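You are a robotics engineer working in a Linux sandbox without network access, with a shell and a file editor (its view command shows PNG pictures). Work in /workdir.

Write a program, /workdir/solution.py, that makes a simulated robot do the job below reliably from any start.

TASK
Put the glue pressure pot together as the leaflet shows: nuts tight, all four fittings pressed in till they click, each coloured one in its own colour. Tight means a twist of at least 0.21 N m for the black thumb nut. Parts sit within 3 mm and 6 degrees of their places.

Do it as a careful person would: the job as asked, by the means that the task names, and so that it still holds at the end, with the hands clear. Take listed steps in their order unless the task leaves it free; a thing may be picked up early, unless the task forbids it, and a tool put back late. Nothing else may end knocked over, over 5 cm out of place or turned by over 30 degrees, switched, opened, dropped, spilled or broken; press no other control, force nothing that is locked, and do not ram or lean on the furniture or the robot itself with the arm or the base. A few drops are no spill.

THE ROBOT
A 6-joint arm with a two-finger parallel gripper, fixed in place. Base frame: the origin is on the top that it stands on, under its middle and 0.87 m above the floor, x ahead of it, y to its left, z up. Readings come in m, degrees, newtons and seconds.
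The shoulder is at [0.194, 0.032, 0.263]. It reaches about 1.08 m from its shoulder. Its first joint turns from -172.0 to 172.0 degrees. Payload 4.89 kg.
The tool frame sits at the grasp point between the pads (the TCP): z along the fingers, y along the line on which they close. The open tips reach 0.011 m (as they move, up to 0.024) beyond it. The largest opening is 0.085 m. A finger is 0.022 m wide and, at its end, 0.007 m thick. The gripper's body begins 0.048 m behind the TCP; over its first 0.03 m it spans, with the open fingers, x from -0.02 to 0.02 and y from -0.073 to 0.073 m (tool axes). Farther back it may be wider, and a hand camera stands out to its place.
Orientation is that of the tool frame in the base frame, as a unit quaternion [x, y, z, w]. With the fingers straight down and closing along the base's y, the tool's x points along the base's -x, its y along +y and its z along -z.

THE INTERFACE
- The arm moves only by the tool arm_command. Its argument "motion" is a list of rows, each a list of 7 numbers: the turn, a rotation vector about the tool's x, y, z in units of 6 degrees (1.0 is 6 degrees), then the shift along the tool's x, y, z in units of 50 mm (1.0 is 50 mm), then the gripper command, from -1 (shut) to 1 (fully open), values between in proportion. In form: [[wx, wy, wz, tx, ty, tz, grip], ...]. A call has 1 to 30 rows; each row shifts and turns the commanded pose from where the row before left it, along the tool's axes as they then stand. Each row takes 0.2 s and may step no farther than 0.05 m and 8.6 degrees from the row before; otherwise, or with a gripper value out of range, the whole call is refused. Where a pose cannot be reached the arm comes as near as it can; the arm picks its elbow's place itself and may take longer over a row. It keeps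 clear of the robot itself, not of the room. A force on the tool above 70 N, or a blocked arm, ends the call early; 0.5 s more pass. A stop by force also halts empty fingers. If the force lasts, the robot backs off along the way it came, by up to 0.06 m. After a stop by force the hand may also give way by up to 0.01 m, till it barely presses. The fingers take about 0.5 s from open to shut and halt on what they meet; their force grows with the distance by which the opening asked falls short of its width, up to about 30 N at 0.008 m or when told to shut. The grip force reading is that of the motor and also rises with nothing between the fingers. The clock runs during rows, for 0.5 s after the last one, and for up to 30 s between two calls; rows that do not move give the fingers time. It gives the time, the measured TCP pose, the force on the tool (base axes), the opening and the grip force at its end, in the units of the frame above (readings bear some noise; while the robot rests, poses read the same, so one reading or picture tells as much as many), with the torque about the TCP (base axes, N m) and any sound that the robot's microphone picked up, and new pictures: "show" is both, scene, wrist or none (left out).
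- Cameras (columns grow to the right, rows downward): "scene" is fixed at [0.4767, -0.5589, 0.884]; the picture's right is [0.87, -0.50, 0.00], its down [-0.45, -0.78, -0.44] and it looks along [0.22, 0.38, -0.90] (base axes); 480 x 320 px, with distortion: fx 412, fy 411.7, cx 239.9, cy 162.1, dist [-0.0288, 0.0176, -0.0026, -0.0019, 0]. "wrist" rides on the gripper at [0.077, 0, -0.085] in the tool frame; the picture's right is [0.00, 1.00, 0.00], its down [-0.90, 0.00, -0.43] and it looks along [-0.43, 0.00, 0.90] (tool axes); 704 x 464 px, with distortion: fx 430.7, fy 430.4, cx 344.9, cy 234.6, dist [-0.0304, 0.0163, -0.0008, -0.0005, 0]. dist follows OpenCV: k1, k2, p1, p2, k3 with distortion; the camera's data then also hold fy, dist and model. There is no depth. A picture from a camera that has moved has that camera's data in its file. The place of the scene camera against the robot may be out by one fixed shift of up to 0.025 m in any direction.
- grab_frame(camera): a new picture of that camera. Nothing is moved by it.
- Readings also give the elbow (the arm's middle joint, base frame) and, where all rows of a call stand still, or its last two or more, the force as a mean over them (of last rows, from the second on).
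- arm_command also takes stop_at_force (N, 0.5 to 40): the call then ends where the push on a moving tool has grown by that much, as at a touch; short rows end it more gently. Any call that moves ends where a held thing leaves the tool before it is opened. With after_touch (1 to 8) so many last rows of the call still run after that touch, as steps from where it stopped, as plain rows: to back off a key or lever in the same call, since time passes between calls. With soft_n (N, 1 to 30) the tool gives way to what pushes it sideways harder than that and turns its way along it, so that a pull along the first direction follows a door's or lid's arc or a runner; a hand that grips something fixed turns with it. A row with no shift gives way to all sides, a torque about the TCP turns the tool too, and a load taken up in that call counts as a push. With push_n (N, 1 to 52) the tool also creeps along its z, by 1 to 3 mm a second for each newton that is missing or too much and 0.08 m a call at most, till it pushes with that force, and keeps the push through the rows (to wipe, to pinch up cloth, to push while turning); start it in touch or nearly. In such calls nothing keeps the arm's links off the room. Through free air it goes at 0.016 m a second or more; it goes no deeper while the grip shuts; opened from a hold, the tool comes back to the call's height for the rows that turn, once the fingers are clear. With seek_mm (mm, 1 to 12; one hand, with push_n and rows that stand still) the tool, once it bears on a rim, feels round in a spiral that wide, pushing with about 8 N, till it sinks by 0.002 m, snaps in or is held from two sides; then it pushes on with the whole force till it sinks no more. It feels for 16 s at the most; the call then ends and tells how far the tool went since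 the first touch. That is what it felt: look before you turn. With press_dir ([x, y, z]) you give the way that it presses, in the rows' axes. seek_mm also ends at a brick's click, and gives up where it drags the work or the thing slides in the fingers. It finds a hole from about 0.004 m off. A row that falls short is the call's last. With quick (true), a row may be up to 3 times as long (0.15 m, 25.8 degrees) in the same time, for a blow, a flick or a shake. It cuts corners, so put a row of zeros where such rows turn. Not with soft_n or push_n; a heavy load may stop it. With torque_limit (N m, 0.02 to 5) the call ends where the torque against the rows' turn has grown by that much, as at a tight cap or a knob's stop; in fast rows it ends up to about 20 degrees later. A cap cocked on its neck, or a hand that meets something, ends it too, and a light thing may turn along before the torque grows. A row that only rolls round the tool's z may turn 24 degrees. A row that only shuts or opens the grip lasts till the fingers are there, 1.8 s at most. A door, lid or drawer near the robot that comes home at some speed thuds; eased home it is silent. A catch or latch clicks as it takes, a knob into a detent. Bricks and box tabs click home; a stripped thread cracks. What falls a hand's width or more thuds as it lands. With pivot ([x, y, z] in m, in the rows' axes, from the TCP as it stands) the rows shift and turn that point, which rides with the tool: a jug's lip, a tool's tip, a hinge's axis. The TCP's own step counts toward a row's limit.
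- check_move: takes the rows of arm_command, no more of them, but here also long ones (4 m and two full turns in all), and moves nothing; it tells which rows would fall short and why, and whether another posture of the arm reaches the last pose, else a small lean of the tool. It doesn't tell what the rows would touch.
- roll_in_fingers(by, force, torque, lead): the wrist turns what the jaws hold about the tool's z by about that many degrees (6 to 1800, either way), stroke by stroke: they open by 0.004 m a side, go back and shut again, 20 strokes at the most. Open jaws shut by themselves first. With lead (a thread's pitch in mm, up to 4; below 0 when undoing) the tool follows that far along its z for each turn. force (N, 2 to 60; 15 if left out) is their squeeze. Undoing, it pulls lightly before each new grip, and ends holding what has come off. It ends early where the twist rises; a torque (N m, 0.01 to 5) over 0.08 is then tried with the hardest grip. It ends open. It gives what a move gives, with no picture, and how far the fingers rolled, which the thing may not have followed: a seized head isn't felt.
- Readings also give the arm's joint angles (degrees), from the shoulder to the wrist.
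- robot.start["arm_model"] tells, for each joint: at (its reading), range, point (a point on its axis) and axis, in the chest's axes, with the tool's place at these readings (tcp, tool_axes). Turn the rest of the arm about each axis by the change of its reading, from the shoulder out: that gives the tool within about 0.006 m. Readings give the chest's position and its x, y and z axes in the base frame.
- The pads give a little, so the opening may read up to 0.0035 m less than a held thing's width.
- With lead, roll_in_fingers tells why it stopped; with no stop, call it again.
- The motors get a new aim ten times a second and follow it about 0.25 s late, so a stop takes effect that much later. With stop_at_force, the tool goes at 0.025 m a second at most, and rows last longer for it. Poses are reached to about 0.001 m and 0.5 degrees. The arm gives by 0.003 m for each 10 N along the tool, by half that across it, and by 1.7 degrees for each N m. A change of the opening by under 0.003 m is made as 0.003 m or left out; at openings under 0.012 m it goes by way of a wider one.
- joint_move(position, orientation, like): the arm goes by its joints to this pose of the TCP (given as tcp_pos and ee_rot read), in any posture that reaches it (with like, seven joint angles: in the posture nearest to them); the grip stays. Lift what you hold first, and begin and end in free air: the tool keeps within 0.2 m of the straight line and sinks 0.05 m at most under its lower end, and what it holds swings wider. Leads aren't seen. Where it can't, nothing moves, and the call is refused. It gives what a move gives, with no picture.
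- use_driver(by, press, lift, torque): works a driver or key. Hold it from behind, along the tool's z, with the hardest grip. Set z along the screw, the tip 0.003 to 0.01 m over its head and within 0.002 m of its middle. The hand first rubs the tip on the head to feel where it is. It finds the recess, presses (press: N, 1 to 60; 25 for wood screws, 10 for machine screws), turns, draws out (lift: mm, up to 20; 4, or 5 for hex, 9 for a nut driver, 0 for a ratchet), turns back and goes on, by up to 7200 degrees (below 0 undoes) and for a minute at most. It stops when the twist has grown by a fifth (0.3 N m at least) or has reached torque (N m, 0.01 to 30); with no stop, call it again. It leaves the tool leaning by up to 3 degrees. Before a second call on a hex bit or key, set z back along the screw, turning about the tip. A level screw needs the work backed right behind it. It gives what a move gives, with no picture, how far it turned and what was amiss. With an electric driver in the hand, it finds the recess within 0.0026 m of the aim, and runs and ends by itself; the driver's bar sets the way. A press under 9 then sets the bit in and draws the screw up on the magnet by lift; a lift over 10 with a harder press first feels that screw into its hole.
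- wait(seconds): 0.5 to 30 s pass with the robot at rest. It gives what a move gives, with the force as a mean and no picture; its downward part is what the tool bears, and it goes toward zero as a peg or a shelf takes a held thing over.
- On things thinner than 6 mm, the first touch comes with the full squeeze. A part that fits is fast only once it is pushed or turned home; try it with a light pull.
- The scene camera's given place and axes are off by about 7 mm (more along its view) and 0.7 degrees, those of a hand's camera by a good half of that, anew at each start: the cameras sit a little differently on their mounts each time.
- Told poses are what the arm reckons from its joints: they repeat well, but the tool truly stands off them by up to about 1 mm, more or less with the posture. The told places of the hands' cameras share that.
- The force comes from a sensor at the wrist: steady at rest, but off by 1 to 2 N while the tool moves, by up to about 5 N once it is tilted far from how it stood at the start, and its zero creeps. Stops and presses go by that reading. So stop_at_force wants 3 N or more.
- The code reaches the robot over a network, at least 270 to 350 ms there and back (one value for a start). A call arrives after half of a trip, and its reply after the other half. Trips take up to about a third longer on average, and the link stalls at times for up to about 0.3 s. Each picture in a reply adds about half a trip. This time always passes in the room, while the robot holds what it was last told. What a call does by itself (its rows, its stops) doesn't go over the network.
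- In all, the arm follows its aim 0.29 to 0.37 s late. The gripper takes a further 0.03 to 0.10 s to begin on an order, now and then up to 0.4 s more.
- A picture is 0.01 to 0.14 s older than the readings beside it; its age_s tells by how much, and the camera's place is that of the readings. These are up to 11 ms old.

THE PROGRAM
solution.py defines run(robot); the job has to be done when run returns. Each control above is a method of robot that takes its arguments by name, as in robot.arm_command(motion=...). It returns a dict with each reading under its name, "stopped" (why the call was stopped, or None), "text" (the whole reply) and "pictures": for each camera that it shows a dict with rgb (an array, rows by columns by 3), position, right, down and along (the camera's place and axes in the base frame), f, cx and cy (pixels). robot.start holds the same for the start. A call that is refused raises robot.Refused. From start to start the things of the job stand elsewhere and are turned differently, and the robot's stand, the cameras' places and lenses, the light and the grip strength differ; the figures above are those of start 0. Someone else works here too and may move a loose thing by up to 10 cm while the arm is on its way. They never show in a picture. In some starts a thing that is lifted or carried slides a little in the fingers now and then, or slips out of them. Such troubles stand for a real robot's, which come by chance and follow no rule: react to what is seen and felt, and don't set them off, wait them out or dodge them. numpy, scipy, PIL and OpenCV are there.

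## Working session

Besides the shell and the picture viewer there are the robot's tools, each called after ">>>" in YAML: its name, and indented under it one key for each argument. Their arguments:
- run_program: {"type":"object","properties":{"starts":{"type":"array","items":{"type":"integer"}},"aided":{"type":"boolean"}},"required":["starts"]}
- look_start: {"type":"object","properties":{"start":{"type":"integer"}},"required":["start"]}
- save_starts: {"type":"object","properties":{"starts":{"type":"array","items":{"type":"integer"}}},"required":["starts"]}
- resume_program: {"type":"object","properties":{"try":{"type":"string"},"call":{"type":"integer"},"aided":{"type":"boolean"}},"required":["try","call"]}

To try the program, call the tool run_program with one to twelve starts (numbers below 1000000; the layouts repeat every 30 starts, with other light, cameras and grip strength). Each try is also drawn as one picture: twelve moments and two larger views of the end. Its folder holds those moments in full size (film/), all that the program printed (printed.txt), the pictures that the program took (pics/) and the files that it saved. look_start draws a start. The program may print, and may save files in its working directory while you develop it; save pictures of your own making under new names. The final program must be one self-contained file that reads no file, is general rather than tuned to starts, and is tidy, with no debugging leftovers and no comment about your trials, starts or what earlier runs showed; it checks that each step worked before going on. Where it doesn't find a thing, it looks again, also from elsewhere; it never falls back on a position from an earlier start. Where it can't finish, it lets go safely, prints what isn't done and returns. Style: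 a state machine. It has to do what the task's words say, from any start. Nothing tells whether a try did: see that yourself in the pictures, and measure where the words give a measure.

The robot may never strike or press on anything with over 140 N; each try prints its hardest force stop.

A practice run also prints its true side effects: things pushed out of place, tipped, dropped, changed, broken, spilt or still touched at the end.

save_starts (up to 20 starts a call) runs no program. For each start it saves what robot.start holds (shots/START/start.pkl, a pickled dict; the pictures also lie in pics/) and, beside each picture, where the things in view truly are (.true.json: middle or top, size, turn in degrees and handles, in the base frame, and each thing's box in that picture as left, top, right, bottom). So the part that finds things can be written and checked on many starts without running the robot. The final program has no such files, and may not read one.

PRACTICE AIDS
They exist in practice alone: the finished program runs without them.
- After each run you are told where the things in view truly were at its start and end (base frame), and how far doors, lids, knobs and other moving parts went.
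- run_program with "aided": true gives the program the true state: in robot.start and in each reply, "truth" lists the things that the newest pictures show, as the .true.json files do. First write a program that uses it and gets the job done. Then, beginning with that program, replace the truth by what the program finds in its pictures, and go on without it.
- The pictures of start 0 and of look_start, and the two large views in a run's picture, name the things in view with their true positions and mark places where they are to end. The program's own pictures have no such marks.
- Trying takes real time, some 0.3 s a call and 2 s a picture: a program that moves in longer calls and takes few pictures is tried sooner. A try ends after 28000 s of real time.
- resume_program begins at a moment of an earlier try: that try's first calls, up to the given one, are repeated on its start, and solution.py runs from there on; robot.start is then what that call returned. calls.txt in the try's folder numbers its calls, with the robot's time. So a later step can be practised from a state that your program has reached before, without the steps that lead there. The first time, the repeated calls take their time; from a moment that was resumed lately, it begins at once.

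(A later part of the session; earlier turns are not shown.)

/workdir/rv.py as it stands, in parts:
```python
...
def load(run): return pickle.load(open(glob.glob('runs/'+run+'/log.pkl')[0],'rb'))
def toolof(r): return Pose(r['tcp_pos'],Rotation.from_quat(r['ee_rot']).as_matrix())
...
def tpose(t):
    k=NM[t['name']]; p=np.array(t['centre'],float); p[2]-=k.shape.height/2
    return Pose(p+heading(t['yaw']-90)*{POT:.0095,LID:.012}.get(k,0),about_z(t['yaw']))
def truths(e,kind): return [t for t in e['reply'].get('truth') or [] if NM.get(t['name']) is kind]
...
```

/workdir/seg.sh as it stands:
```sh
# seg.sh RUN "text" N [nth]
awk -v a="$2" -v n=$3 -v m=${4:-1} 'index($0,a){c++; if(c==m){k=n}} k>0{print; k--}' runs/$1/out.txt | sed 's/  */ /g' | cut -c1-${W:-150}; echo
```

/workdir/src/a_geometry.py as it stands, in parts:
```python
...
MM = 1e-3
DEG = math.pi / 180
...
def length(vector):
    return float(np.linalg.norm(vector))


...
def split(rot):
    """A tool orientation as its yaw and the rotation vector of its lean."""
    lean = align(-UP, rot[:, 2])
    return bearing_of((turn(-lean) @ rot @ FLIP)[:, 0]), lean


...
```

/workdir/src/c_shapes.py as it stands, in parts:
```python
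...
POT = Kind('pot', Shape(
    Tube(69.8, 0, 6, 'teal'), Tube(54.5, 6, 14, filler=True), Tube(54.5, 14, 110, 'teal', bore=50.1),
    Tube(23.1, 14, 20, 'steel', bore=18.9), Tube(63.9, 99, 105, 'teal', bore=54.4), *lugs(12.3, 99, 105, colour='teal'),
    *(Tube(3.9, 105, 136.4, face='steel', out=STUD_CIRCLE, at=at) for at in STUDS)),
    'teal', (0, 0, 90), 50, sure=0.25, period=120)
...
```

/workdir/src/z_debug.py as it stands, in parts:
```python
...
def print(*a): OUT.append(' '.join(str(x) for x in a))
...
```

```bash
cd /workdir && export OMP_NUM_THREADS=1 OPENBLAS_NUM_THREADS=1; cat > calls.py <<'E'
from rv import *
L=load(sys.argv[1]); pot=None
for i,e in enumerate(L[:int(sys.argv[3])+1]):
    r=e['reply']
    for t in truths(e,POT): pot=tpose(t)
    if i>=int(sys.argv[2]):
        T=toolof(r); y,l=split(T.rot)
        print(i,e['tag'],len(e['kw'].get('motion',[])),'rel',((T.pos-pot.pos)/MM).round(0),'yaw %.0f lean %.0f'%(y,length(l)/DEG),'w%.0f'%(r['gripper_width']/MM),r['wrist_force'],np.array(r['joint angles']).round(0)[[0,1,3,4,5,6]],str(r['stopped'])[:90],pot.pos.round(3)[:2])
E
sh seg.sh 021_start19 "slipped" 12; python calls.py 021_start19 22 36; sh seg.sh 021_start7 "drop of the black" 10;  python calls.py 021_start7 334 344
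```

```text
CARRY: the part slipped out of the fingers
search strainer #27 t181 c1.5 [ 0.728 -0.223 -0.086] err [ 3. -1.4 -14. ] tilt 0/0 yaw 52
locate strainer #33 t204 c0.5 r0.00 [ 0.728 -0.223 -0.086] err [ -4. -3.4 -14. ] tilt 0/0 yaw 50
search strainer #33 t204 c0.0 [ 0.775 -0.249 -0.104] err [ 43. -29.2 -31.8] tilt 89/0 yaw -161
locate strainer #37 t227 c0.7 r0.00 [ 0.775 -0.249 -0.104] err [ 43. -29.2 -31.8] tilt 89/0 yaw -161
search strainer #37 t227 c0.0 [ 0.751 -0.271 -0.104] err [ 18.8 -51. -32. ] tilt 90/0 yaw 155
locate strainer #42 t252 c0.7 r0.00 [ 0.751 -0.271 -0.104] err [ 18.8 -51. -32. ] tilt 90/0 yaw 155
search strainer #44 t261 c1.6 [ 0.852 -0.456 -0.09 ] err [ 120. -236.3 -18.5] tilt 180/0 yaw 148
locate strainer #47 t276 c7.7 r0.19 [ 0.852 -0.456 -0.09 ] err [ 120. -236.3 -18.5] tilt 180/0 yaw 148
search strainer #48 t290 c1.8 [ 0.741 -0.292 -0.102] err [ 8.6 -72.5 -30.2] tilt 89/0 yaw 170
locate strainer #55 t318 c0.6 r0.00 [ 0.741 -0.292 -0.102] err [ 9.6 -71.5 -30.2] tilt 89/0 yaw 170
search strainer #59 t331 c1.0 [ 0.701 -0.239 -0.088] err [ -2.6 -10.4 -15.7] tilt 0/12 yaw 35

22 grasp 2 rel [ 115. -118.   92.] yaw -22 lean 0 w33 [0.2, -0.1, 2.8] [-33.  74.  43. 117.  90. -10.] None [ 0.74  -0.231]
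23 grasp 5 rel [ 115. -118.  100.] yaw -22 lean 0 w33 [0.2, -1.2, -0.4] [-33.  73.  44. 117.  90. -10.] None [ 0.74  -0.231]
24 carry 19 rel [  1.  -1. 165.] yaw -30 lean 0 w0 [0.7, -0.6, 0.3] [-30.  49.  84. 132.  90.   0.] stopped in row 15: the held thing left the tool; the commanded pose is now the measured on [ 0.74  -0.231]
25 back_off 2 rel [  1.  -1. 165.] yaw -30 lean 0 w50 [0.6, -0.5, 0.6] [-30.  49.  84. 133.  90.   0.] None [ 0.74  -0.231]
26 back_off 2 rel [  1.  -1. 165.] yaw -30 lean 0 w50 [0.9, -0.4, 0.3] [-30.  49.  84. 133.  90.   0.] None [ 0.74  -0.231]
27 search 13 rel [-22.   7. 319.] yaw -19 lean 15 w85 [0.0, -0.5, 0.2] [-29.  41.  68.  95.  93. -10.] None [ 0.74  -0.231]
28 locate 21 rel [-40.  29. 129.] yaw -107 lean 20 w54 [-12.2, 2.7, 15.2] [-28.  48. 107. 175.  92.  78.] None [ 0.74  -0.231]
29 locate 4 rel [-45.  31. 121.] yaw -107 lean 21 w56 [-17.4, 5.2, 12.3] [-28.  49. 107. 177.  91.  78.] None [ 0.746 -0.233]
30 locate 5 rel [-63.  39. 119.] yaw -107 lean 22 w52 [9.8, -7.7, 0.5] [-29.  49. 111. 182.  91.  78.] None [ 0.747 -0.23 ]
31 locate 2 rel [-73.  44. 121.] yaw -106 lean 20 w50 [0.3, -1.0, 0.9] [-28.  47. 112. 180.  91.  78.] None [ 0.747 -0.229]
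32 locate 16 rel [-55.  50. 161.] yaw -51 lean 15 w50 [0.8, -0.3, 0.5] [-25.  43. 106. 162.  96.  25.] None [ 0.747 -0.229]
33 locate 18 rel [-52. -10. 171.] yaw 24 lean 5 w50 [0.3, -0.1, -0.2] [-34.  43.  96. 142.  86. -58.] None [ 0.747 -0.229]
34 locate 21 rel [ 23. -45. 155.] yaw 117 lean 7 w50 [0.2, -0.8, 0.6] [ -33.   52.   80.  138.   85. -150.] None [ 0.747 -0.229]
35 locate 30 rel [ 63. -35. 174.] yaw -77 lean 7 w50 [0.4, -0.6, 0.1] [-28.  60.  58. 111.  92.  49.] None [ 0.747 -0.229]
36 locate 21 rel [ 86. -28. 144.] yaw 172 lean 15 w50 [-0.1, -0.5, 1.0] [-26.  70.  40.  96.  94. 162.] None [ 0.747 -0.229]
Forced drop of the black gauge
CARRY: the part slipped out of the fingers
search gauge #336 t1778 c5.2 [ 0.748 -0.259 -0.103] err [23.9 71. 4.7] tilt 180/180 yaw 173
locate gauge #338 t1790 c0.1 
LOCATE: the arm did not get where it was going
locate gauge #345 t1816 c0.5 r0.00 [ 0.748 -0.259 -0.103] err [23.9 71. 4.7] tilt 180/180 yaw 173
search gauge #347 t1831 c8.0 [ 0.723 -0.328 -0.106] err [-1.5 2.3 2. ] tilt 180/180 yaw -165
locate gauge #350 t1848 c15.5 r0.64 [ 0.724 -0.331 -0.108] err [ 0.4 -1.3 0.2] tilt 180/180 yaw -79
approach gauge #352 t1883 c9.6 s0.55 [ 0.724 -0.331 -0.108] err [-0. -1.3 0.4] tilt 180/180 yaw 164 stage 2 yaw -102 lean 60
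grasp gauge #355 t1891 c0.0 w 39.6 grip 30

334 back_off 2 rel [  50. -133.  178.] yaw 9 lean 4 w54 [-0.9, 0.2, -1.7] [-36.  51.  77. 131.  87. -45.] None [ 0.699 -0.195]
335 back_off 2 rel [  51. -133.  184.] yaw 9 lean 4 w54 [-1.2, 0.3, -1.2] [-36.  51.  77. 131.  87. -45.] None [ 0.699 -0.195]
336 search 13 rel [  29. -123.  319.] yaw -26 lean 15 w85 [-0.7, 0.4, -1.5] [-35.  48.  57.  90.  93.  -9.] None [ 0.699 -0.195]
337 locate 19 rel [ 27. -92. 163.] yaw 53 lean 6 w53 [-7.1, 4.1, 22.2] [-36.  49.  83. 131.  84. -89.] None [ 0.699 -0.195]
338 locate 4 rel [ 28. -89. 143.] yaw 52 lean 4 w50 [-1.1, 0.8, -1.2] [-36.  51.  85. 137.  86. -88.] None [ 0.698 -0.199]
339 back_off 4 rel [ 27. -90. 188.] yaw 52 lean 4 w50 [-0.8, 0.5, -1.9] [-36.  46.  84. 132.  86. -88.] None [ 0.698 -0.199]
340 locate 16 rel [  84. -102.  147.] yaw 112 lean 14 w50 [-0.7, 0.4, -0.9] [ -33.   64.   53.  103.   89. -145.] None [ 0.698 -0.199]
341 locate 30 rel [ 92. -85. 172.] yaw -82 lean 21 w50 [-1.0, 0.5, -1.3] [-30.  67.  41.  88.  94.  52.] None [ 0.698 -0.199]
342 locate 19 rel [ 97. -75. 102.] yaw 167 lean 25 w50 [-0.3, 0.2, -0.6] [-29.  76.  33.  85.  95. 165.] None [ 0.698 -0.199]
343 locate 4 rel [ 89. -72. 103.] yaw 167 lean 25 w50 [-0.6, -0.1, -1.3] [-29.  75.  36.  86.  95. 165.] None [ 0.698 -0.199]
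344 locate 3 rel [ 97. -76. 103.] yaw 167 lean 25 w50 [-0.8, 0.7, -0.9] [-29.  77.  32.  84.  95. 165.] None [ 0.698 -0.199]
```

```bash
cd /workdir && export OMP_NUM_THREADS=1 OPENBLAS_NUM_THREADS=1; sh seg.sh 021_start19 "drop of the gasket" 12; sh seg.sh 021_start19 "drop of the lid" 12; sh seg.sh 021_start10 "drop of the washer" 12;  sh seg.sh 021_start5 "drop of the black" 24 | cut -c1-120; python calls.py 021_start19 210 220
```

```text
Forced drop of the gasket
CARRY: the part slipped out of the fingers
search gasket #206 t1203 c6.1 [ 0.859 -0.323 -0.107] err [ 2.2 -1.4 -5.2] tilt 15/15 yaw -137
locate gasket #210 t1232 c10.0 r0.85 [ 0.858 -0.323 -0.102] err [ 0.7 -1.2 0.3] tilt 15/15 yaw -110
approach gasket #212 t1253 c2.0 s0.83 [ 0.858 -0.323 -0.101] err [ 1. -0.9 0.7] tilt 15/15 yaw -111 stage 1 yaw 30 lean 8
grasp gasket #215 t1260 c0.0 w 7.9 grip 34
aim gasket #218 t1273 c7.6 h0.83 h0.76 held err [ 1.3 -1.2 1.2] tilt 0/0 yaw -112 | pot err [ 23.7 -11.3 -0.3] tilt 0/0 yaw -1 | yaw -9 lean 6
seat gasket #219 t1279 c0.0 at [ 0.3 -0.2 0.3] F [-1.0, 0.8, 0.7]
locate gasket #224 t1296 c13.1 r0.84 [ 0.855 -0.349 -0.117] err [ 1. -0.6 0.8] tilt 0/0 yaw 68
approach gasket #225 t1313 c0.6 s0.78 [ 0.855 -0.348 -0.117] err [ 1.2 -0.4 1.1] tilt 0/0 yaw 68 stage 0 yaw 23 lean 0
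grasp gasket #228 t1320 c0.0 w 8.9 grip 34
CARRY: the arm did not get where it was going

Forced drop of the lid
CARRY: the part slipped out of the fingers
search lid #274 t1437 c2.3 [ 0.597 -0.063 -0.109] err [ 1.4 -1.4 -7.9] tilt 0/5 yaw 0
locate lid #277 t1453 c4.6 r0.59 [ 0.597 -0.063 -0.101] err [ 0.5 -0.9 -0.2] tilt 0/5 yaw 0
approach lid #278 t1463 c0.6 s0.41 [ 0.597 -0.063 -0.102] err [ 1.1 -0.9 -0.5] tilt 0/5 yaw 0 stage 0 yaw -28 lean 0
grasp lid #281 t1470 c0.0 w 25.6 grip 34
aim lid #283 t1479 c3.2 h0.85 s0.23 
AIM: the pot is not where it was
aim lid #286 t1491 c3.2 h0.87 s0.25 
AIM: the pot is not where it was
aim lid #289 t1503 c3.2 h0.87 s0.29 
AIM: the pot is not where it was

Forced drop of the washer
CARRY: the part slipped out of the fingers
search washer #329 t1975 c1.5 [ 0.718 -0.177 -0.121] err [-0. -0.9 4.5] tilt 0/0 yaw 35
locate washer #335 t1992 c2.8 r0.18 [ 0.718 -0.177 -0.121] err [-0. -0.9 4.5] tilt 0/0 yaw 35
search washer #335 t1992 c0.0 [ 0.768 -0.331 0.001] err [105.6 -74.3 8.6] tilt 90/0 yaw -99
locate washer #340 t2020 c5.6 r0.32 [ 0.768 -0.331 0.001] err [ -15.4 -127.3 8.6] tilt 90/0 yaw -159
search washer #340 t2020 c0.0 [ 0.971 -0.139 -0.114] err [ 188.4 64.8 -105.7] tilt 90/0 yaw 170
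locate washer #344 t2042 c1.8 r0.16 [ 0.971 -0.139 -0.114] err [253.4 36.8 12.3] tilt 90/0 yaw 169
search washer #348 t2064 c5.2 [ 0.408 -0.028 -0.122] err [-309.7 147.5 4.4] tilt 0/0 yaw 35
locate washer #351 t2079 c1.6 r0.26 [ 0.408 -0.028 -0.122] err [-309.7 147.5 4.4] tilt 0/0 yaw 35
search washer #352 t2086 c1.7 [ 0.654 -0.312 -0.002] err [ -7.8 -54.8 6.2] tilt 93/0 yaw -53
locate washer #355 t2100 c1.4 r0.14 [ 0.654 -0.312 -0.002] err [ -7.8 -54.8 6.2] tilt 93/0 yaw -53

Forced drop of the black gauge
CARRY: the part slipped out of the fingers
search gauge #292 t1479 c8.5 [ 0.889 -0.392 -0.104] err [ 1.6 0.7 -3.6] tilt 180/180 yaw 73
locate gauge #295 t1496 c21.4 r0.34 [ 0.889 -0.392 -0.104] err [ 1.6 0.7 -3.6] tilt 180/180 yaw 73
search gauge #298 t1539 c12.7 [ 0.698 -0.227 -0.105] err [-188.6 166.2 -4.7] tilt 0/180 yaw 108
locate gauge #301 t1555 c4.3 r0.00 [ 0.698 -0.227 -0.105] err [-188.6 166.2 -4.7] tilt 0/180 yaw 108
search gauge #302 t1565 c3.6 [ 0.674 -0.278 0.014] err [-212.7 114.7 114.4] tilt 93/180 yaw 3
locate gauge #305 t1582 c12.9 r0.09 [ 0.674 -0.278 0.014] err [-212.7 114.7 114.4] tilt 93/180 yaw 3
search gauge #313 t1737 c126.5 [ 0.557 -0.35 -0.103] err [-329.8 42.7 -3.2] tilt 110/180 yaw 153
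locate gauge #317 t1775 c8.4 r0.05 [ 0.557 -0.35 -0.103] err [-329.8 42.7 -3.2] tilt 110/180 yaw 153
search gauge #318 t1788 c12.8 [ 0.708 -0.164 -0.095] err [-179. 228.9 4.7] tilt 135/180 yaw -102
locate gauge #323 t1818 c5.9 r0.11 [ 0.708 -0.164 -0.095] err [-179. 228.9 4.7] tilt 135/180 yaw -102
search gauge #327 t1882 c54.6 [ 0.495 -0.138 -0.104] err [-392.4 254.6 -4.2] tilt 0/180 yaw 108
locate gauge #330 t1909 c18.3 r0.16 [ 0.495 -0.138 -0.104] err [-392.4 254.6 -4.2] tilt 0/180 yaw 108
search gauge #332 t1952 c30.4 
SEARCH: the black gauge is nowhere to be seen
search gauge #335 t1979 c7.7 [ 0.889 -0.393 -0.105] err [ 1.8 0.3 -4.8] tilt 180/180 yaw 33
locate gauge #338 t1996 c22.4 r0.60 [ 0.888 -0.392 -0.101] err [ 0.7 0.9 -0.5] tilt 180/180 yaw 34
approach gauge #339 t2030 c16.1 s0.58 [ 0.888 -0.392 -0.101] err [ 0.9 1.1 -0.7] tilt 180/180 yaw 85 stage 2 yaw -7 lean
grasp gauge #342 t2038 c0.0 w 39.3 grip 38
aim gauge #345 t2049 c1.1 h0.55 h0.58 held err [-0.2 0.7 1.4] tilt 73/75 yaw 70 | pot err [ 0.7 -0.2 -0.1] tilt 0/0 yaw 
seat gauge #346 t2051 c0.0 at [0.7 0.5 0.8] F [-2.8, -0.4, 1.6]
locate gauge #351 t2069 c21.5 r0.67 [ 0.535 0.017 -0.102] err [-0.5 0.6 0.3] tilt 91/91 yaw -99
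approach gauge #352 t2097 c2.3 s0.91 [ 0.535 0.016 -0.102] err [-0.4 0.5 -0. ] tilt 91/91 yaw -99 stage 1 yaw 3 lean 36

210 locate 18 rel [187. -89. 168.] yaw -163 lean 5 w50 [-1.2, 0.3, 0.6] [-28.  80.  17.  94.  94. 135.] None [ 0.718 -0.22 ]
211 approach 30 rel [ 168. -156.   89.] yaw 31 lean 8 w22 [-0.5, 0.2, 0.1] [-35.  79.  34. 116.  83. -65.] None [ 0.718 -0.22 ]
212 approach 5 rel [ 167. -156.   85.] yaw 30 lean 8 w22 [-0.8, 0.2, 0.2] [-35.  79.  34. 116.  83. -65.] None [ 0.718 -0.22 ]
213 grasp 9 rel [ 168. -155.   50.] yaw 30 lean 8 w22 [-1.1, 0.7, -0.2] [-35.  82.  32. 118.  83. -65.] None [ 0.718 -0.22 ]
214 grasp 2 rel [ 168. -155.   50.] yaw 30 lean 8 w8 [-0.7, 0.8, 0.1] [-35.  82.  32. 118.  83. -65.] None [ 0.718 -0.22 ]
215 grasp 6 rel [ 168. -156.   58.] yaw 30 lean 8 w8 [-1.3, 0.2, -0.2] [-35.  82.  33. 118.  83. -65.] None [ 0.718 -0.22 ]
216 carry 4 rel [ 176. -162.   62.] yaw 30 lean 8 w8 [-2.6, -0.6, 0.4] [-35.  84.  28. 115.  83. -65.] None [ 0.718 -0.22 ]
217 carry 21 rel [ 132. -187.   54.] yaw -9 lean 7 w8 [-1.2, 0.4, 0.5] [-35.  89.  15.  98.  93. -26.] None [ 0.718 -0.22 ]
218 aim 4 rel [ 131. -188.   40.] yaw -9 lean 6 w8 [-0.9, 0.3, -0.4] [-35.  90.  16. 100.  93. -26.] None [ 0.718 -0.22 ]
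219 seat 8 rel [ 131. -187.   34.] yaw -9 lean 6 w8 [-1.0, 0.8, 0.7] [-35.  91.  15. 100.  93. -26.] stopped in row 5: the force on the tool changed by as much as was asked; the commanded pos [ 0.718 -0.22 ]
220 release 2 rel [ 131. -187.   34.] yaw -9 lean 6 w17 [-0.8, 0.7, 0.3] [-35.  91.  15. 100.  93. -26.] None [ 0.718 -0.22 ]
```

```bash
cd /workdir && wc -l src/*.py && cat src/g_job.py
```

```text
  129 src/a_geometry.py
   54 src/b_hand.py
  212 src/c_shapes.py
  318 src/d_vision.py
  156 src/e_arm.py
  255 src/f_bench.py
  538 src/g_job.py
   99 src/z_debug.py
 1761 total
# ---------------------------------------------------------------- the job

@dataclass(frozen=True)
class Step:
    """A part and its seat on the pot. Lengths are in mm, the level from the pot's foot."""
    kind: Kind
    level: float
    entry: float
    out: float = 0
    at: float = 0
    drop: float = 0

    @property
    def pose(self):
        return Pose((heading(self.at) * self.out + UP * self.level) * MM)


STEPS = (Step(STRAINER, 14, 6), Step(GASKET, 105, 5, drop=6), Step(LID, 113, 24),
         *(Step(WASHER, 121, 16, STUD_CIRCLE, at) for at in STUDS),
         *(Step(NUT, 136.3, 1, STUD_CIRCLE, at) for at in STUDS),
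         Step(RISER, 71.5, 71),
         *(Step(kind, 114.5, 12, PORT_CIRCLE, PORTS[colour])
           for kind, colour in ((REGULATOR, 'blue'), (GAUGE, 'dark'), (VALVE, 'red'))))
FITTINGS = (RISER, REGULATOR, GAUGE, VALVE)
NUT_DOWN = 128.5 * MM
SNUG, TIGHT = 0.08, 0.32
SURE_ON_POT = 0.45
PATIENCE = 10

State = Enum('State', 'SURVEY ORIENT CALIBRATE TAKE_STOCK NEXT_STEP LOCATE SEARCH APPROACH GRASP CARRY AIM SEAT '
                      'THREAD PRESS RELEASE CHECK PRESS_TOP TIGHTEN BACK_OFF GIVE_UP FINISH')


class Job:
    """The state machine. Each state is a method that gives the next one, or raises a Setback."""

    def __init__(self, robot):
        self.robot, self.arm = robot, Arm(robot)
        self.bench = Bench(self.arm.tool.pos[2] - 0.05)
        self.planner = Planner(self.bench, self.arm.kinematics)
        self.steps, self.tightened, self.setbacks = list(STEPS), False, 0
        self.fallback = State.SURVEY    # where to go on after a setback
        self.views = []                 # of the whole bench
        self.part = None                # that is being worked on
        self.shunned = []               # lines along which the fingers have been tried on it
        self.leads = None               # where it might be, once it is lost
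        self.ledges = None              # edges of boards beside it
        self.stage = 0                  # which of its berths it is bound for
        self.grip = None                # its pose in the tool frame
        self.origin = None              # the tool's pose when it was taken
        self.berth = self.goal = self.view = None

    def run(self):
        state = State.SURVEY
        while state:
            try:
                state = getattr(self, state.name.lower())()
            except (Setback, self.robot.Refused) as trouble:
                print(f'{state.name}: {trouble}')
                self.setbacks += 1
                state = (State.BACK_OFF if self.setbacks <= PATIENCE
                         else State.GIVE_UP if self.setbacks <= 2 * PATIENCE else self.report())

    # ---- helpers

    @property
    def step(self):
        return self.steps[0]

    @property
    def held(self):
        return self.arm.tool @ self.grip

    @property
    def load(self):
        """Points all over the hand and what it holds."""
        if self.arm.holding:
            return np.r_[hand_points(self.part.kind.loosened(self.grip)), self.grip(self.part.kind.shape.hull)]
        return hand_points(round(max(self.arm.opening, self.arm.width), 3))

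    def go(self, tool, look=False):
        """Travel to a pose; where that lies under the lugs of the pot, come in from the side."""
        self.duck_out()
        aside = self.bench.way_out(tool(self.load))
        view = self.arm.travel(tool + aside, self.load, self.bench.tubes(), look and not aside.any())
        return self.arm.glide(tool, look) if aside.any() else view

    def duck_out(self):
        aside = self.bench.way_out(self.arm.tool(self.load))
        if aside.any():
            low = self.arm.tool(self.load)[:, 2].min()
            raised = self.arm.tool + UP * max(0, self.bench.floor + HOVER - low)
            self.arm.arrive(between(self.arm.tool, raised, 0.01) + between(raised, raised + aside, 0.01), False)

    def rise(self):
        self.duck_out()
        self.arm.glide(self.arm.tool + UP * headroom(self.arm.tool(self.load), self.bench.tubes()))

    def look(self, target, yaw, distance, lean=0):
        return self.go(self.planner.viewpoint(target, yaw, distance, lean, self.load), look=True)

    def looks(self, wishes):
        """The views wished for, as far as there is a place to take them from."""
        for wish in wishes:
            try:
                tool = self.planner.viewpoint(*wish, self.load)
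            except Setback:
                continue
            yield self.go(tool, look=True)

    def sweep(self, centre, offset=0):
        """Wide views of a place, and then of all round it."""
        self.arm.opening = WIDEST
        outward = self.arm.kinematics.bearing(centre)
        targets = [centre] + [centre + 0.26 * heading(outward + offset + 60 * k) for k in range(6)]
        return self.looks([(target, 0, 0.42, -15) for target in targets])

    def track(self, view, in_the_way=()):
        """Follow the pot, which gives way a little when it is worked on. Once the lid is on, go by that."""
        parts = self.bench.assembly
        base = next((part for part in parts if part.kind is LID), parts[0])
        shape, others = base.kind.shape, [(part.kind.shape, part.pose) for part in parts if part is not base] + list(in_the_way)
        pose = settle(view, shape, base.pose, 8 * MM, 0, others, coloured=False)[1]
        pose = fit([view], shape, pose, (3, 3, 1, 0.01, 0.01, 3), others)
        if view.support(shape, pose, others).mean() < 0.3:
            found = find(self.look(base.middle, 0, 0.35, -10), base.kind, base.foot, 0.2, count=3)
            if found and found[0][0] > base.kind.sure:
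                pose = found[0][1].spun(-round(wrap(found[0][1].yaw - base.pose.yaw) / base.kind.period) * base.kind.period)
                self.bench.pot = (pose @ base.pose.inverse @ self.bench.pot).level
            raise Setback('the pot is not where it was')
        self.bench.pot = (pose @ base.pose.inverse @ self.bench.pot).level

    def berths(self):
        """Where the part may go: to its seat; failing that, to stand on a free spot; failing that, to lie on a roomy one."""
        kind, homes = self.step.kind, self.bench.homes
        entry, drop = (kind.holder.height / MM, 3) if kind.holder else (0, 10)
        roomy = [home.pose.pos for home in homes if home.kind in (LID, GASKET) or home.kind is kind is STRAINER]
        return ([Berth(self.bench.pot @ self.step.pose, self.step.entry, self.step.drop, final=True)],
                [Berth(home.pose, entry, drop) for home in homes if home.kind.holder is kind.holder],
                [Berth(Pose(spot, about_z(self.arm.kinematics.bearing(spot) + 180)), 0, 10, tilt)
                 for spot in roomy if max(kind.rests) > 80 for tilt in range(kind.rests[1], 181, 8)])

    def choose_berth(self):
        """Settle where the held part goes and how it is turned there, as it now lies in the fingers."""
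        for self.stage, berths in list(enumerate(self.berths()))[self.stage:]:
            placing = self.planner.placing(self.part.kind, self.grip, berths, self.goal or self.arm.tool, steady=0.3 if self.goal else 0.02)
            if placing:
                self.berth, self.goal = placing[1], placing[2] @ self.grip.inverse
                return
        raise Setback(f'there is no place to bring the {self.part.kind.name} to')

    def hunt(self, place):
        """Parts of the kind wanted that are not accounted for: round a place, then at the foot of the pot, then all over."""
        kind, bench, tried = self.step.kind, self.bench, []
        lid = [part for part in bench.assembly if part.kind is LID]
        top = bench.pot(UP * (121 if lid else 108) * MM)
        outward = self.arm.kinematics.bearing(top)
        foot = self.looks([(bench.pot.pos + 0.09 * heading(outward + angle), angle + 180, 0.27, 5) for angle in range(0, 360, 60)])
        for count, view in enumerate(itertools.chain(self.sweep(place), foot, self.sweep(bench.pot.pos, 30))):
            others, tilts = bench.things(), kind.rests if count < 7 else kind.tilts
            found = (find(view, kind, np.r_[place[:2], bench.floor - 3 * MM], 0.6, tilts=tilts, others=others, count=8)
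                     + [(rating * kind.sure / SURE_ON_POT, pose)
                        for rating, pose in find(view, kind, top, 0.08, tilts=kind.rests, others=others, count=5)])
            for rating, pose in distinct(kind, found):
                lead = Part(kind, pose)
                known = any(other.kind is kind and length((other.middle - lead.middle)[:2]) < 20 * MM
                            for other in bench.loose + tried)
                if rating > 0.75 * kind.sure and not known and not bench.has_fitted(lead):
                    tried.append(lead)
                    yield lead

    def lose(self, place):
        """Begin a search for the part, which was last known to be at this place."""
        self.bench.loose = [part for part in self.bench.loose if part is not self.part]
        self.leads, self.part, self.shunned = self.hunt(np.r_[place[:2], self.bench.floor]), None, []
        return State.SEARCH

    def in_seat(self, pose):
        """Whether a part at this pose sits where the present step wants it."""
        miss = (self.bench.pot @ self.step.pose).inverse @ pose
        centred = length(miss.pos[:2]) < 8 * MM and abs(miss.yaw) < 6 if self.step.kind is LID else length(miss.pos[:2]) < 2.5 * MM
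        return centred and abs(miss.pos[2]) < 2.5 * MM and miss.tilt < 3

    def enter(self, pose):
        """Count the part as one with the pot."""
        self.part, self.fallback = Part(self.step.kind, self.bench.pot.inverse @ pose.level), State.CHECK
        self.bench.fitted.append(self.part)

    def tick_off(self, pose):
        """Take the part as seen in its seat. The lid, once it is over the studs, tells where the pot has given way to."""
        if self.step.kind is LID:
            self.bench.pot = (pose @ self.step.pose.inverse).level
        self.part.pose = self.bench.pot.inverse @ pose.level
        if self.step.kind in FITTINGS and not self.arm.clicked:
            return State.PRESS_TOP
        self.steps.pop(0)
        return State.NEXT_STEP

    def report(self):
        missing = [f'fit the {step.kind.name}' for step in self.steps] + ['tighten the nuts'] * (not self.tightened)
        print('Not done: ' + ', '.join(missing) + '.' if missing else 'The pressure pot is put together.')

    # ---- getting to know the bench

    def survey(self):
        """Find the pot where the scene camera looks, and take pictures all round it from high up."""
        scene = self.robot.start['pictures']['scene']
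        hint = scene['position'] - np.array(scene['along']) * (scene['position'][2] + 0.05) / scene['along'][2]
        for view in self.sweep(hint):
            found = find(view, POT, hint, 0.35, spread=0.15, count=3)
            if found and found[0][0] > POT.sure:
                self.bench.pot = found[0][1]
                self.bench.floor = self.bench.pot.pos[2] + LEAFLET_HEIGHT + 0.02
                self.views = list(self.sweep(self.bench.pot.pos))
                return State.ORIENT
        raise Setback('the pot is nowhere to be seen')

    def orient(self):
        """Tell the pot's front by its label, and the leaflet by the same tint of paper."""
        label = np.array([heading(LABEL + angle) * 54.6 + UP * z for angle in range(-30, 31, 5) for z in (40, 45, 50)]) * MM
        watcher = self.robot.start['pictures']['scene']['position']
        for pot in sorted((self.bench.pot.spun(angle) for angle in (0, 120, 240)), key=lambda pot: length(pot(label[19]) - watcher)):
            view = self.look(pot(UP * 0.07), pot.yaw + LABEL + 180 - self.arm.kinematics.bearing(pot.pos), 0.44, 5)
            pot = fit([view], POT.shape, settle(view, POT.shape, pot, 0.03, 0.03)[1], (5, 5, 10, 1, 1, 5))
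            v, u, _ = view.pixels(pot(label))
            if view.rate(POT.shape, pot)[0] > POT.sure and view.colours[COLOURS.index('teal')][v, u].mean() < 0.4:
                self.bench.pot = pot.level
                self.bench.floor = pot.pos[2] + 15 * MM
                self.views.append(view)
                self.bench.map_leaflet(self.views, np.median(view.tint[v, u], axis=0))
                return State.CALIBRATE
        raise Setback('the label of the pot is nowhere to be seen')

    def calibrate(self):
        """Learn how the camera truly sits on the hand, from views all round the lid."""
        def sight(view, place, reach):
            return max(find(view, LID, place, reach, spread=0.03, count=3), default=(0, None), key=lambda entry: entry[0])

        rating, lid = max((sight(view, self.bench.pot.pos, 0.6) for view in self.views), key=lambda entry: entry[0])
        if rating < LID.sure:
            raise Setback('the lid is nowhere to be seen')
        views, poses = [], []
        for yaw, distance, lean in ((-130, 0.2, 0), (-50, 0.24, 10), (-10, 0.19, -20), (40, 0.2, 0), (130, 0.2, -10)):
            views.append(self.look(lid(LID.shape.middle), yaw, distance, lean))
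            rating, pose = sight(views[-1], lid.pos, 0.15)
            if rating < LID.sure:
                raise Setback('the lid is not where it was')
            poses.append(fit(views[-1:], LID.shape, pose, (5, 5, 10, 0.01, 0.01, 5)))
        change = np.r_[np.concatenate([np.c_[np.eye(3), -view.told.rot] for view in views]), 0.05 * np.eye(6)[3:]]
        rough = np.linalg.lstsq(change, np.r_[np.concatenate([pose.pos for pose in poses]), 0, 0, 0], rcond=None)[0]
        mount, lid = calibrate(views, LID.shape, Pose(rough[:3], poses[2].rot), Pose(rough[3:]), (5, 4, 3, 3, 2, 2, 1.5, 1.5, 1.5))
        if min(view.support(LID.shape, lid).mean() for view in views) < 0.4:
            raise Setback('the views of the lid do not agree')
        self.arm.mount, self.bench.floor = mount, lid.pos[2]
        for view in self.views:
            view.camera = view.told @ mount
        self.fallback = State.TAKE_STOCK
        return State.TAKE_STOCK

    def take_stock(self):
        """Measure the pot, and list the loose parts. If any is missing, look round once more."""
        bench = self.bench
        views = [self.look(bench.pot(UP * 0.1), yaw, 0.24, -10) for yaw in (50, -50)]
        pot = settle(views[0], POT.shape, bench.pot, 0.03, 0.03)[1]
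        rating, pot = triangulate(views, POT, pot)
        if rating < POT.sure:
            raise Setback('the pot does not show clearly')
        bench.pot, wanted = pot, Counter(step.kind for step in STEPS)
        missing = [kind for kind in wanted if bench.take_stock(self.views, kind, wanted[kind]) < wanted[kind]]
        if missing:
            self.views += self.sweep(pot.pos, 30)
            for kind in missing:
                bench.take_stock(self.views, kind, wanted[kind])
        for part in bench.loose:
            if not part.kind.holder:
                part.pose.pos[2] = bench.floor
        bench.homes, self.views = list(bench.loose), []
        return State.NEXT_STEP

    # ---- fitting a part

    def next_step(self):
        """Go on with the leaflet's next step."""
        self.setbacks, self.shunned, self.leads, self.part, self.arm.clicked = 0, [], None, None, False
        if not self.steps:
            return State.FINISH
        if self.step.kind in FITTINGS and not self.tightened:
            self.fallback = State.TIGHTEN
            return State.TIGHTEN
        self.fallback = State.LOCATE
        known = [part for part in self.bench.loose if part.kind is self.step.kind]
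        self.part = min(known, key=lambda part: length(part.middle - self.bench.pot.pos), default=None)
        return State.LOCATE

    def locate(self):
        """Measure the part from two sides, or if it has strayed, from three sides that the pot leaves open."""
        if not self.part:
            return self.lose(self.arm.tool.pos)
        bench, lead, kind = self.bench, self.part, self.part.kind
        stray, inward = lead not in bench.homes, bench.pot.pos - lead.middle
        facing = bearing_of(inward) - self.arm.kinematics.bearing(lead.middle) if stray and length(inward[:2]) < 0.16 else 0
        distance, self.arm.opening = 0.26 if kind.shape.radius > 0.03 else 0.19, 50 * MM
        angles = ((-55, 5), (0, 15), (55, 5)) if stray else ((-45, -5), (45, -5))
        views = list(self.looks([(lead.middle, facing + yaw, distance, lean) for yaw, lean in angles]))
        rating, pose = identify(views, kind, lead.foot, kind.tilts if stray else (0,), bench.around(lead.middle, but=lead))
        bench.loose = [part for part in bench.loose if part is not lead]
        if rating < (kind.sure if lead.foot[2] < bench.floor + 0.05 else SURE_ON_POT) or bench.has_fitted(Part(kind, pose)):
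            return self.lose(lead.middle) if self.leads is None else State.SEARCH
        if kind is GAUGE and pose.tilt < 8:
            pose = pose.spun(needle_yaw(views[-1], pose) - pose.yaw)
        lead.pose = pose
        self.leads, self.part = None, bench.note(kind, pose)
        self.ledges = bench.ledges(views, self.part)
        if self.in_seat(pose):
            bench.loose.remove(self.part)
            self.enter(pose)
            return self.tick_off(pose)
        return State.APPROACH

    def search(self):
        """Follow up the next thing that looks like the lost part."""
        lead = next(self.leads, None)
        if not lead:
            self.part, self.setbacks = None, self.setbacks + PATIENCE // 2
            raise Setback(f'the {self.step.kind.name} is nowhere to be seen')
        self.part = self.bench.note(lead.kind, lead.pose)
        return State.LOCATE

    def approach(self):
        """Choose a grasp, go just above it, and see that the part is still there."""
        part, shape = self.part, self.part.kind.shape
        for self.stage, berths in list(enumerate(self.berths()))[part.pose.tilt > 8:]:
            tool = berths and self.planner.grasp(part, berths, self.shunned, self.ledges)
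            if tool:
                break
        else:
            raise Setback(f'there is no way to take the {part.kind.name}')
        self.grip = tool.inverse @ part.pose
        self.arm.opening = part.kind.spread(self.grip)
        view = self.go(hover(tool, hand_points(self.arm.opening), part), look=True)
        others = self.bench.around(part.middle, but=part)
        pose = fit([view], shape, part.pose, (2, 2, 1, 0.3, 0.3, 2), others, windows=(8, 6, 4, 3, 2, 2))
        support = view.support(shape, pose, others)
        if support.mean() < 0.25 and len(support) > 15:
            raise Setback(f'the {part.kind.name} is not where it was')
        self.goal, part.pose = tool + (pose.pos - part.pose.pos), pose
        return State.GRASP

    def grasp(self):
        """Come down over the part, close on it and ease it up. If a finger lands on a board's edge, hold it higher."""
        arm, kind, span = self.arm, self.part.kind, self.part.kind.span(self.grip)
        self.shunned.append(self.goal.rot[:, 1])
        if arm.feel(self.goal, 6, 5 * MM):
            if arm.tool.pos[2] - self.goal.pos[2] > 10 * MM:
                raise Setback(f'something is in the way of the {kind.name}')
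            arm.glide(arm.tool + UP * (tip(span) - tip(arm.width) + 0.5 * MM))
        arm.grip(0)
        if abs(arm.width - span) > 4.5 * MM:
            raise Setback(f'the fingers did not close on the {kind.name}')
        self.grip, self.origin = arm.tool.inverse @ self.part.pose, arm.tool
        self.grip.pos[1] = (self.goal.inverse @ self.part.pose).pos[1]
        self.bench.loose.remove(self.part)
        arm.holding, arm.clicked = span, False
        if arm.feel(arm.tool + UP * 8 * MM, 15, 2 * MM):
            arm.let_go(kind.spread(self.grip))
            self.bench.loose.append(self.part)
            raise Setback(f'the {kind.name} is stuck')
        self.goal = None
        return State.CARRY

    def carry(self):
        self.choose_berth()
        self.view = self.go(self.goal + UP * (self.berth.entry + 20) * MM, look=True)
        return State.AIM

    def aim(self):
        """See the part in the fingers and its seat in one picture, and line them up."""
        arm, kind = self.arm, self.part.kind
        for _ in range(5):
            support, pose = in_hand(self.view, kind, self.held)
            if support < kind.plain and self.berth.final:
                print(f'The {kind.name} sits badly in the fingers.')
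                self.stage, self.goal = 1, None
                return State.CARRY
            if support >= kind.plain:
                self.grip = arm.tool.inverse @ pose
            if self.berth.final:
                self.track(self.view, [(kind.shape, pose)])
            self.choose_berth()
            above = self.goal + UP * (self.berth.entry + 5) * MM
            off = length(above(self.grip.pos) - self.held.pos), length(turn_of(above.rot @ arm.tool.rot.T)) / DEG
            if off[0] < 1.5 * MM and off[1] < 1.5:
                break
            self.view = arm.glide(above, look=True) if off[0] < 30 * MM and off[1] < 14 else self.go(above, look=True)
        return State.SEAT

    def seat(self):
        """Lower the part till it bears, and feel for the way in if it has caught on the rim."""
        arm, berth, kind = self.arm, self.berth, self.part.kind

        def caught():
            return (arm.tool.pos[2] - self.goal.pos[2]) / MM > max(3.3, min(berth.entry / 3, 5), berth.drop)

        if not arm.feel(self.goal + UP * (-5 if berth.final else -15) * MM, 4) and berth.final and kind is NUT:
            self.stage, self.goal = 1, None
            raise Setback('the nut does not bear on its stud')
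        if berth.entry and caught():
            arm.seek(-UP)
            arm.feel(arm.tool + UP * (self.goal.pos[2] - 5 * MM - arm.tool.pos[2]), 5)
            if caught():
                raise Setback(f'the {kind.name} does not go in')
        if not berth.final:
            return State.RELEASE
        return State.THREAD if kind is NUT else State.PRESS if kind in FITTINGS else State.RELEASE

    def thread(self):
        """Start the nut on its stud, and try it with a light pull."""
        arm = self.arm
        arm.screw(240, self.held)
        start = arm.tool
        arm.feel(start + UP * 5 * MM, 4, MM)
        if arm.tool.pos[2] - start.pos[2] > 2.5 * MM:
            self.goal = None
            raise Setback('the nut did not take the thread')
        return State.RELEASE

    def press(self):
        self.arm.feel(self.arm.tool + UP * -13 * MM, 32, MM)
        return State.RELEASE

    def release(self):
        kind, pose = self.part.kind, self.goal @ self.grip
        self.arm.let_go(kind.loosened(self.grip))
        if self.berth.final:
            self.enter(pose)
        else:
            self.part, self.shunned = self.bench.note(kind, pose), []
            self.setbacks += 1
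        self.rise()
        return self.fallback

    def check(self):
        """See that the part sits in its place: from above, and from the sides if that does not show it."""
        bench, part, kind = self.bench, self.part, self.part.kind
        self.arm.opening = WIDEST
        target = bench.pot((part.pose.pos + UP * 0.11) / 2)
        for view in self.looks([(target, 0, 0.24, -18), (target, -70, 0.24, 10), (target, 70, 0.24, 10)]):
            if kind is not LID:
                self.track(view)
            pose, others = bench.pot @ part.pose, [(other.kind.shape, other.pose) for other in bench.assembly[:-1]]
            if kind is LID:
                pose = settle(view, kind.shape, pose, 8 * MM, 0, others, coloured=False)[1]
                pose = pose.spun(twist(view, kind.shape, pose, others))
            pose = fit([view], kind.shape, pose, (2, 2, 1, 1, 1, 2), others)
            if self.in_seat(pose) and view.support(kind.shape, pose, others).mean() > kind.plain:
                return self.tick_off(pose)
        bench.fitted.remove(part)
        self.fallback, self.part = State.LOCATE, bench.note(kind, bench.pot @ part.pose)
        raise Setback(f'the {kind.name} does not seem to be in its place')

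    def press_top(self):
        """Press a fitting that has not clicked home with the tips of the shut fingers."""
        arm, bench = self.arm, self.bench
        top = (bench.pot @ self.part.pose)(UP * self.part.kind.shape.height)
        tools = [Pose(top + UP * tip(0), hand(arm.kinematics.bearing(top) + yaw)) for yaw in range(-90, 90, 15)]
        tool = max(tools, key=lambda tool: clearance((tool + UP * 12 * MM)(hand_points(0.0)), bench.tubes()))
        arm.grip(0)
        self.go(tool + UP * 12 * MM)
        arm.feel(tool + UP * -20 * MM, 40, 1.5 * MM)
        self.rise()
        if not arm.clicked:
            raise Setback(f'the {self.part.kind.name} has not clicked')
        return State.CHECK

    def tighten(self):
        """Run all nuts down, then go round tightening them till none turns any farther."""
        nuts = [part for part in self.bench.fitted if part.kind is NUT]
        for nut in nuts:
            self.drive(nut, SNUG)
        for _ in range(5):
            if max([self.drive(nut, TIGHT) for nut in nuts]) < 20:
                self.tightened = True
                return State.NEXT_STEP
        raise Setback('the nuts do not stay tight')

    def drive(self, nut, torque):
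        """Turn a nut till it takes the torque; gives the degrees that this took."""
        arm, bench, total = self.arm, self.bench, 0.0

        def over():
            place = bench.pot(nut.pose.pos + UP * (NUT.hold - NUT.reach) * MM)
            return Pose(place + UP * tip(NUT.width * MM), hand(arm.kinematics.bearing(place)))

        arm.opening = NUT.spread(Pose())
        self.track(self.go(over() + UP * 30 * MM, look=True))
        arm.feel(over(), 6, 5 * MM)
        if arm.tool.pos[2] - over().pos[2] > 3 * MM:
            raise Setback('something is in the way of a nut')
        for _ in range(5):
            rolled, tight = arm.roll(900, torque)
            total += rolled
            nut.pose.pos[2] = max(NUT_DOWN, nut.pose.pos[2] - rolled / 360 * THREAD * MM)
            if tight:
                self.rise()
                return total
        raise Setback('a nut turns without getting tight')

    # ---- trouble, and the end

    def back_off(self):
        """Get clear after a setback, and take the step up again."""
        arm = self.arm
        if arm.holding:
            self.rise()
            return State.CARRY
        if arm.opening < 10 * MM and self.part:
            arm.let_go(self.part.kind.spread(self.grip))
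        self.rise()
        if self.fallback is State.LOCATE and self.part not in self.bench.loose:
            return self.lose(arm.tool.pos)
        return self.fallback

    def give_up(self):
        """Put what is in the fingers back where it came from."""
        if self.arm.holding:
            self.go(self.origin + UP * 45 * MM)
            self.arm.feel(self.origin + UP * -10 * MM, 4)
            self.arm.let_go(self.part.kind.loosened(self.grip))
        return State.FINISH

    def finish(self):
        self.rise()
        self.arm.glide(self.arm.tool + UP * 0.08)
        return self.report()


def run(robot):
    Job(robot).run()
```

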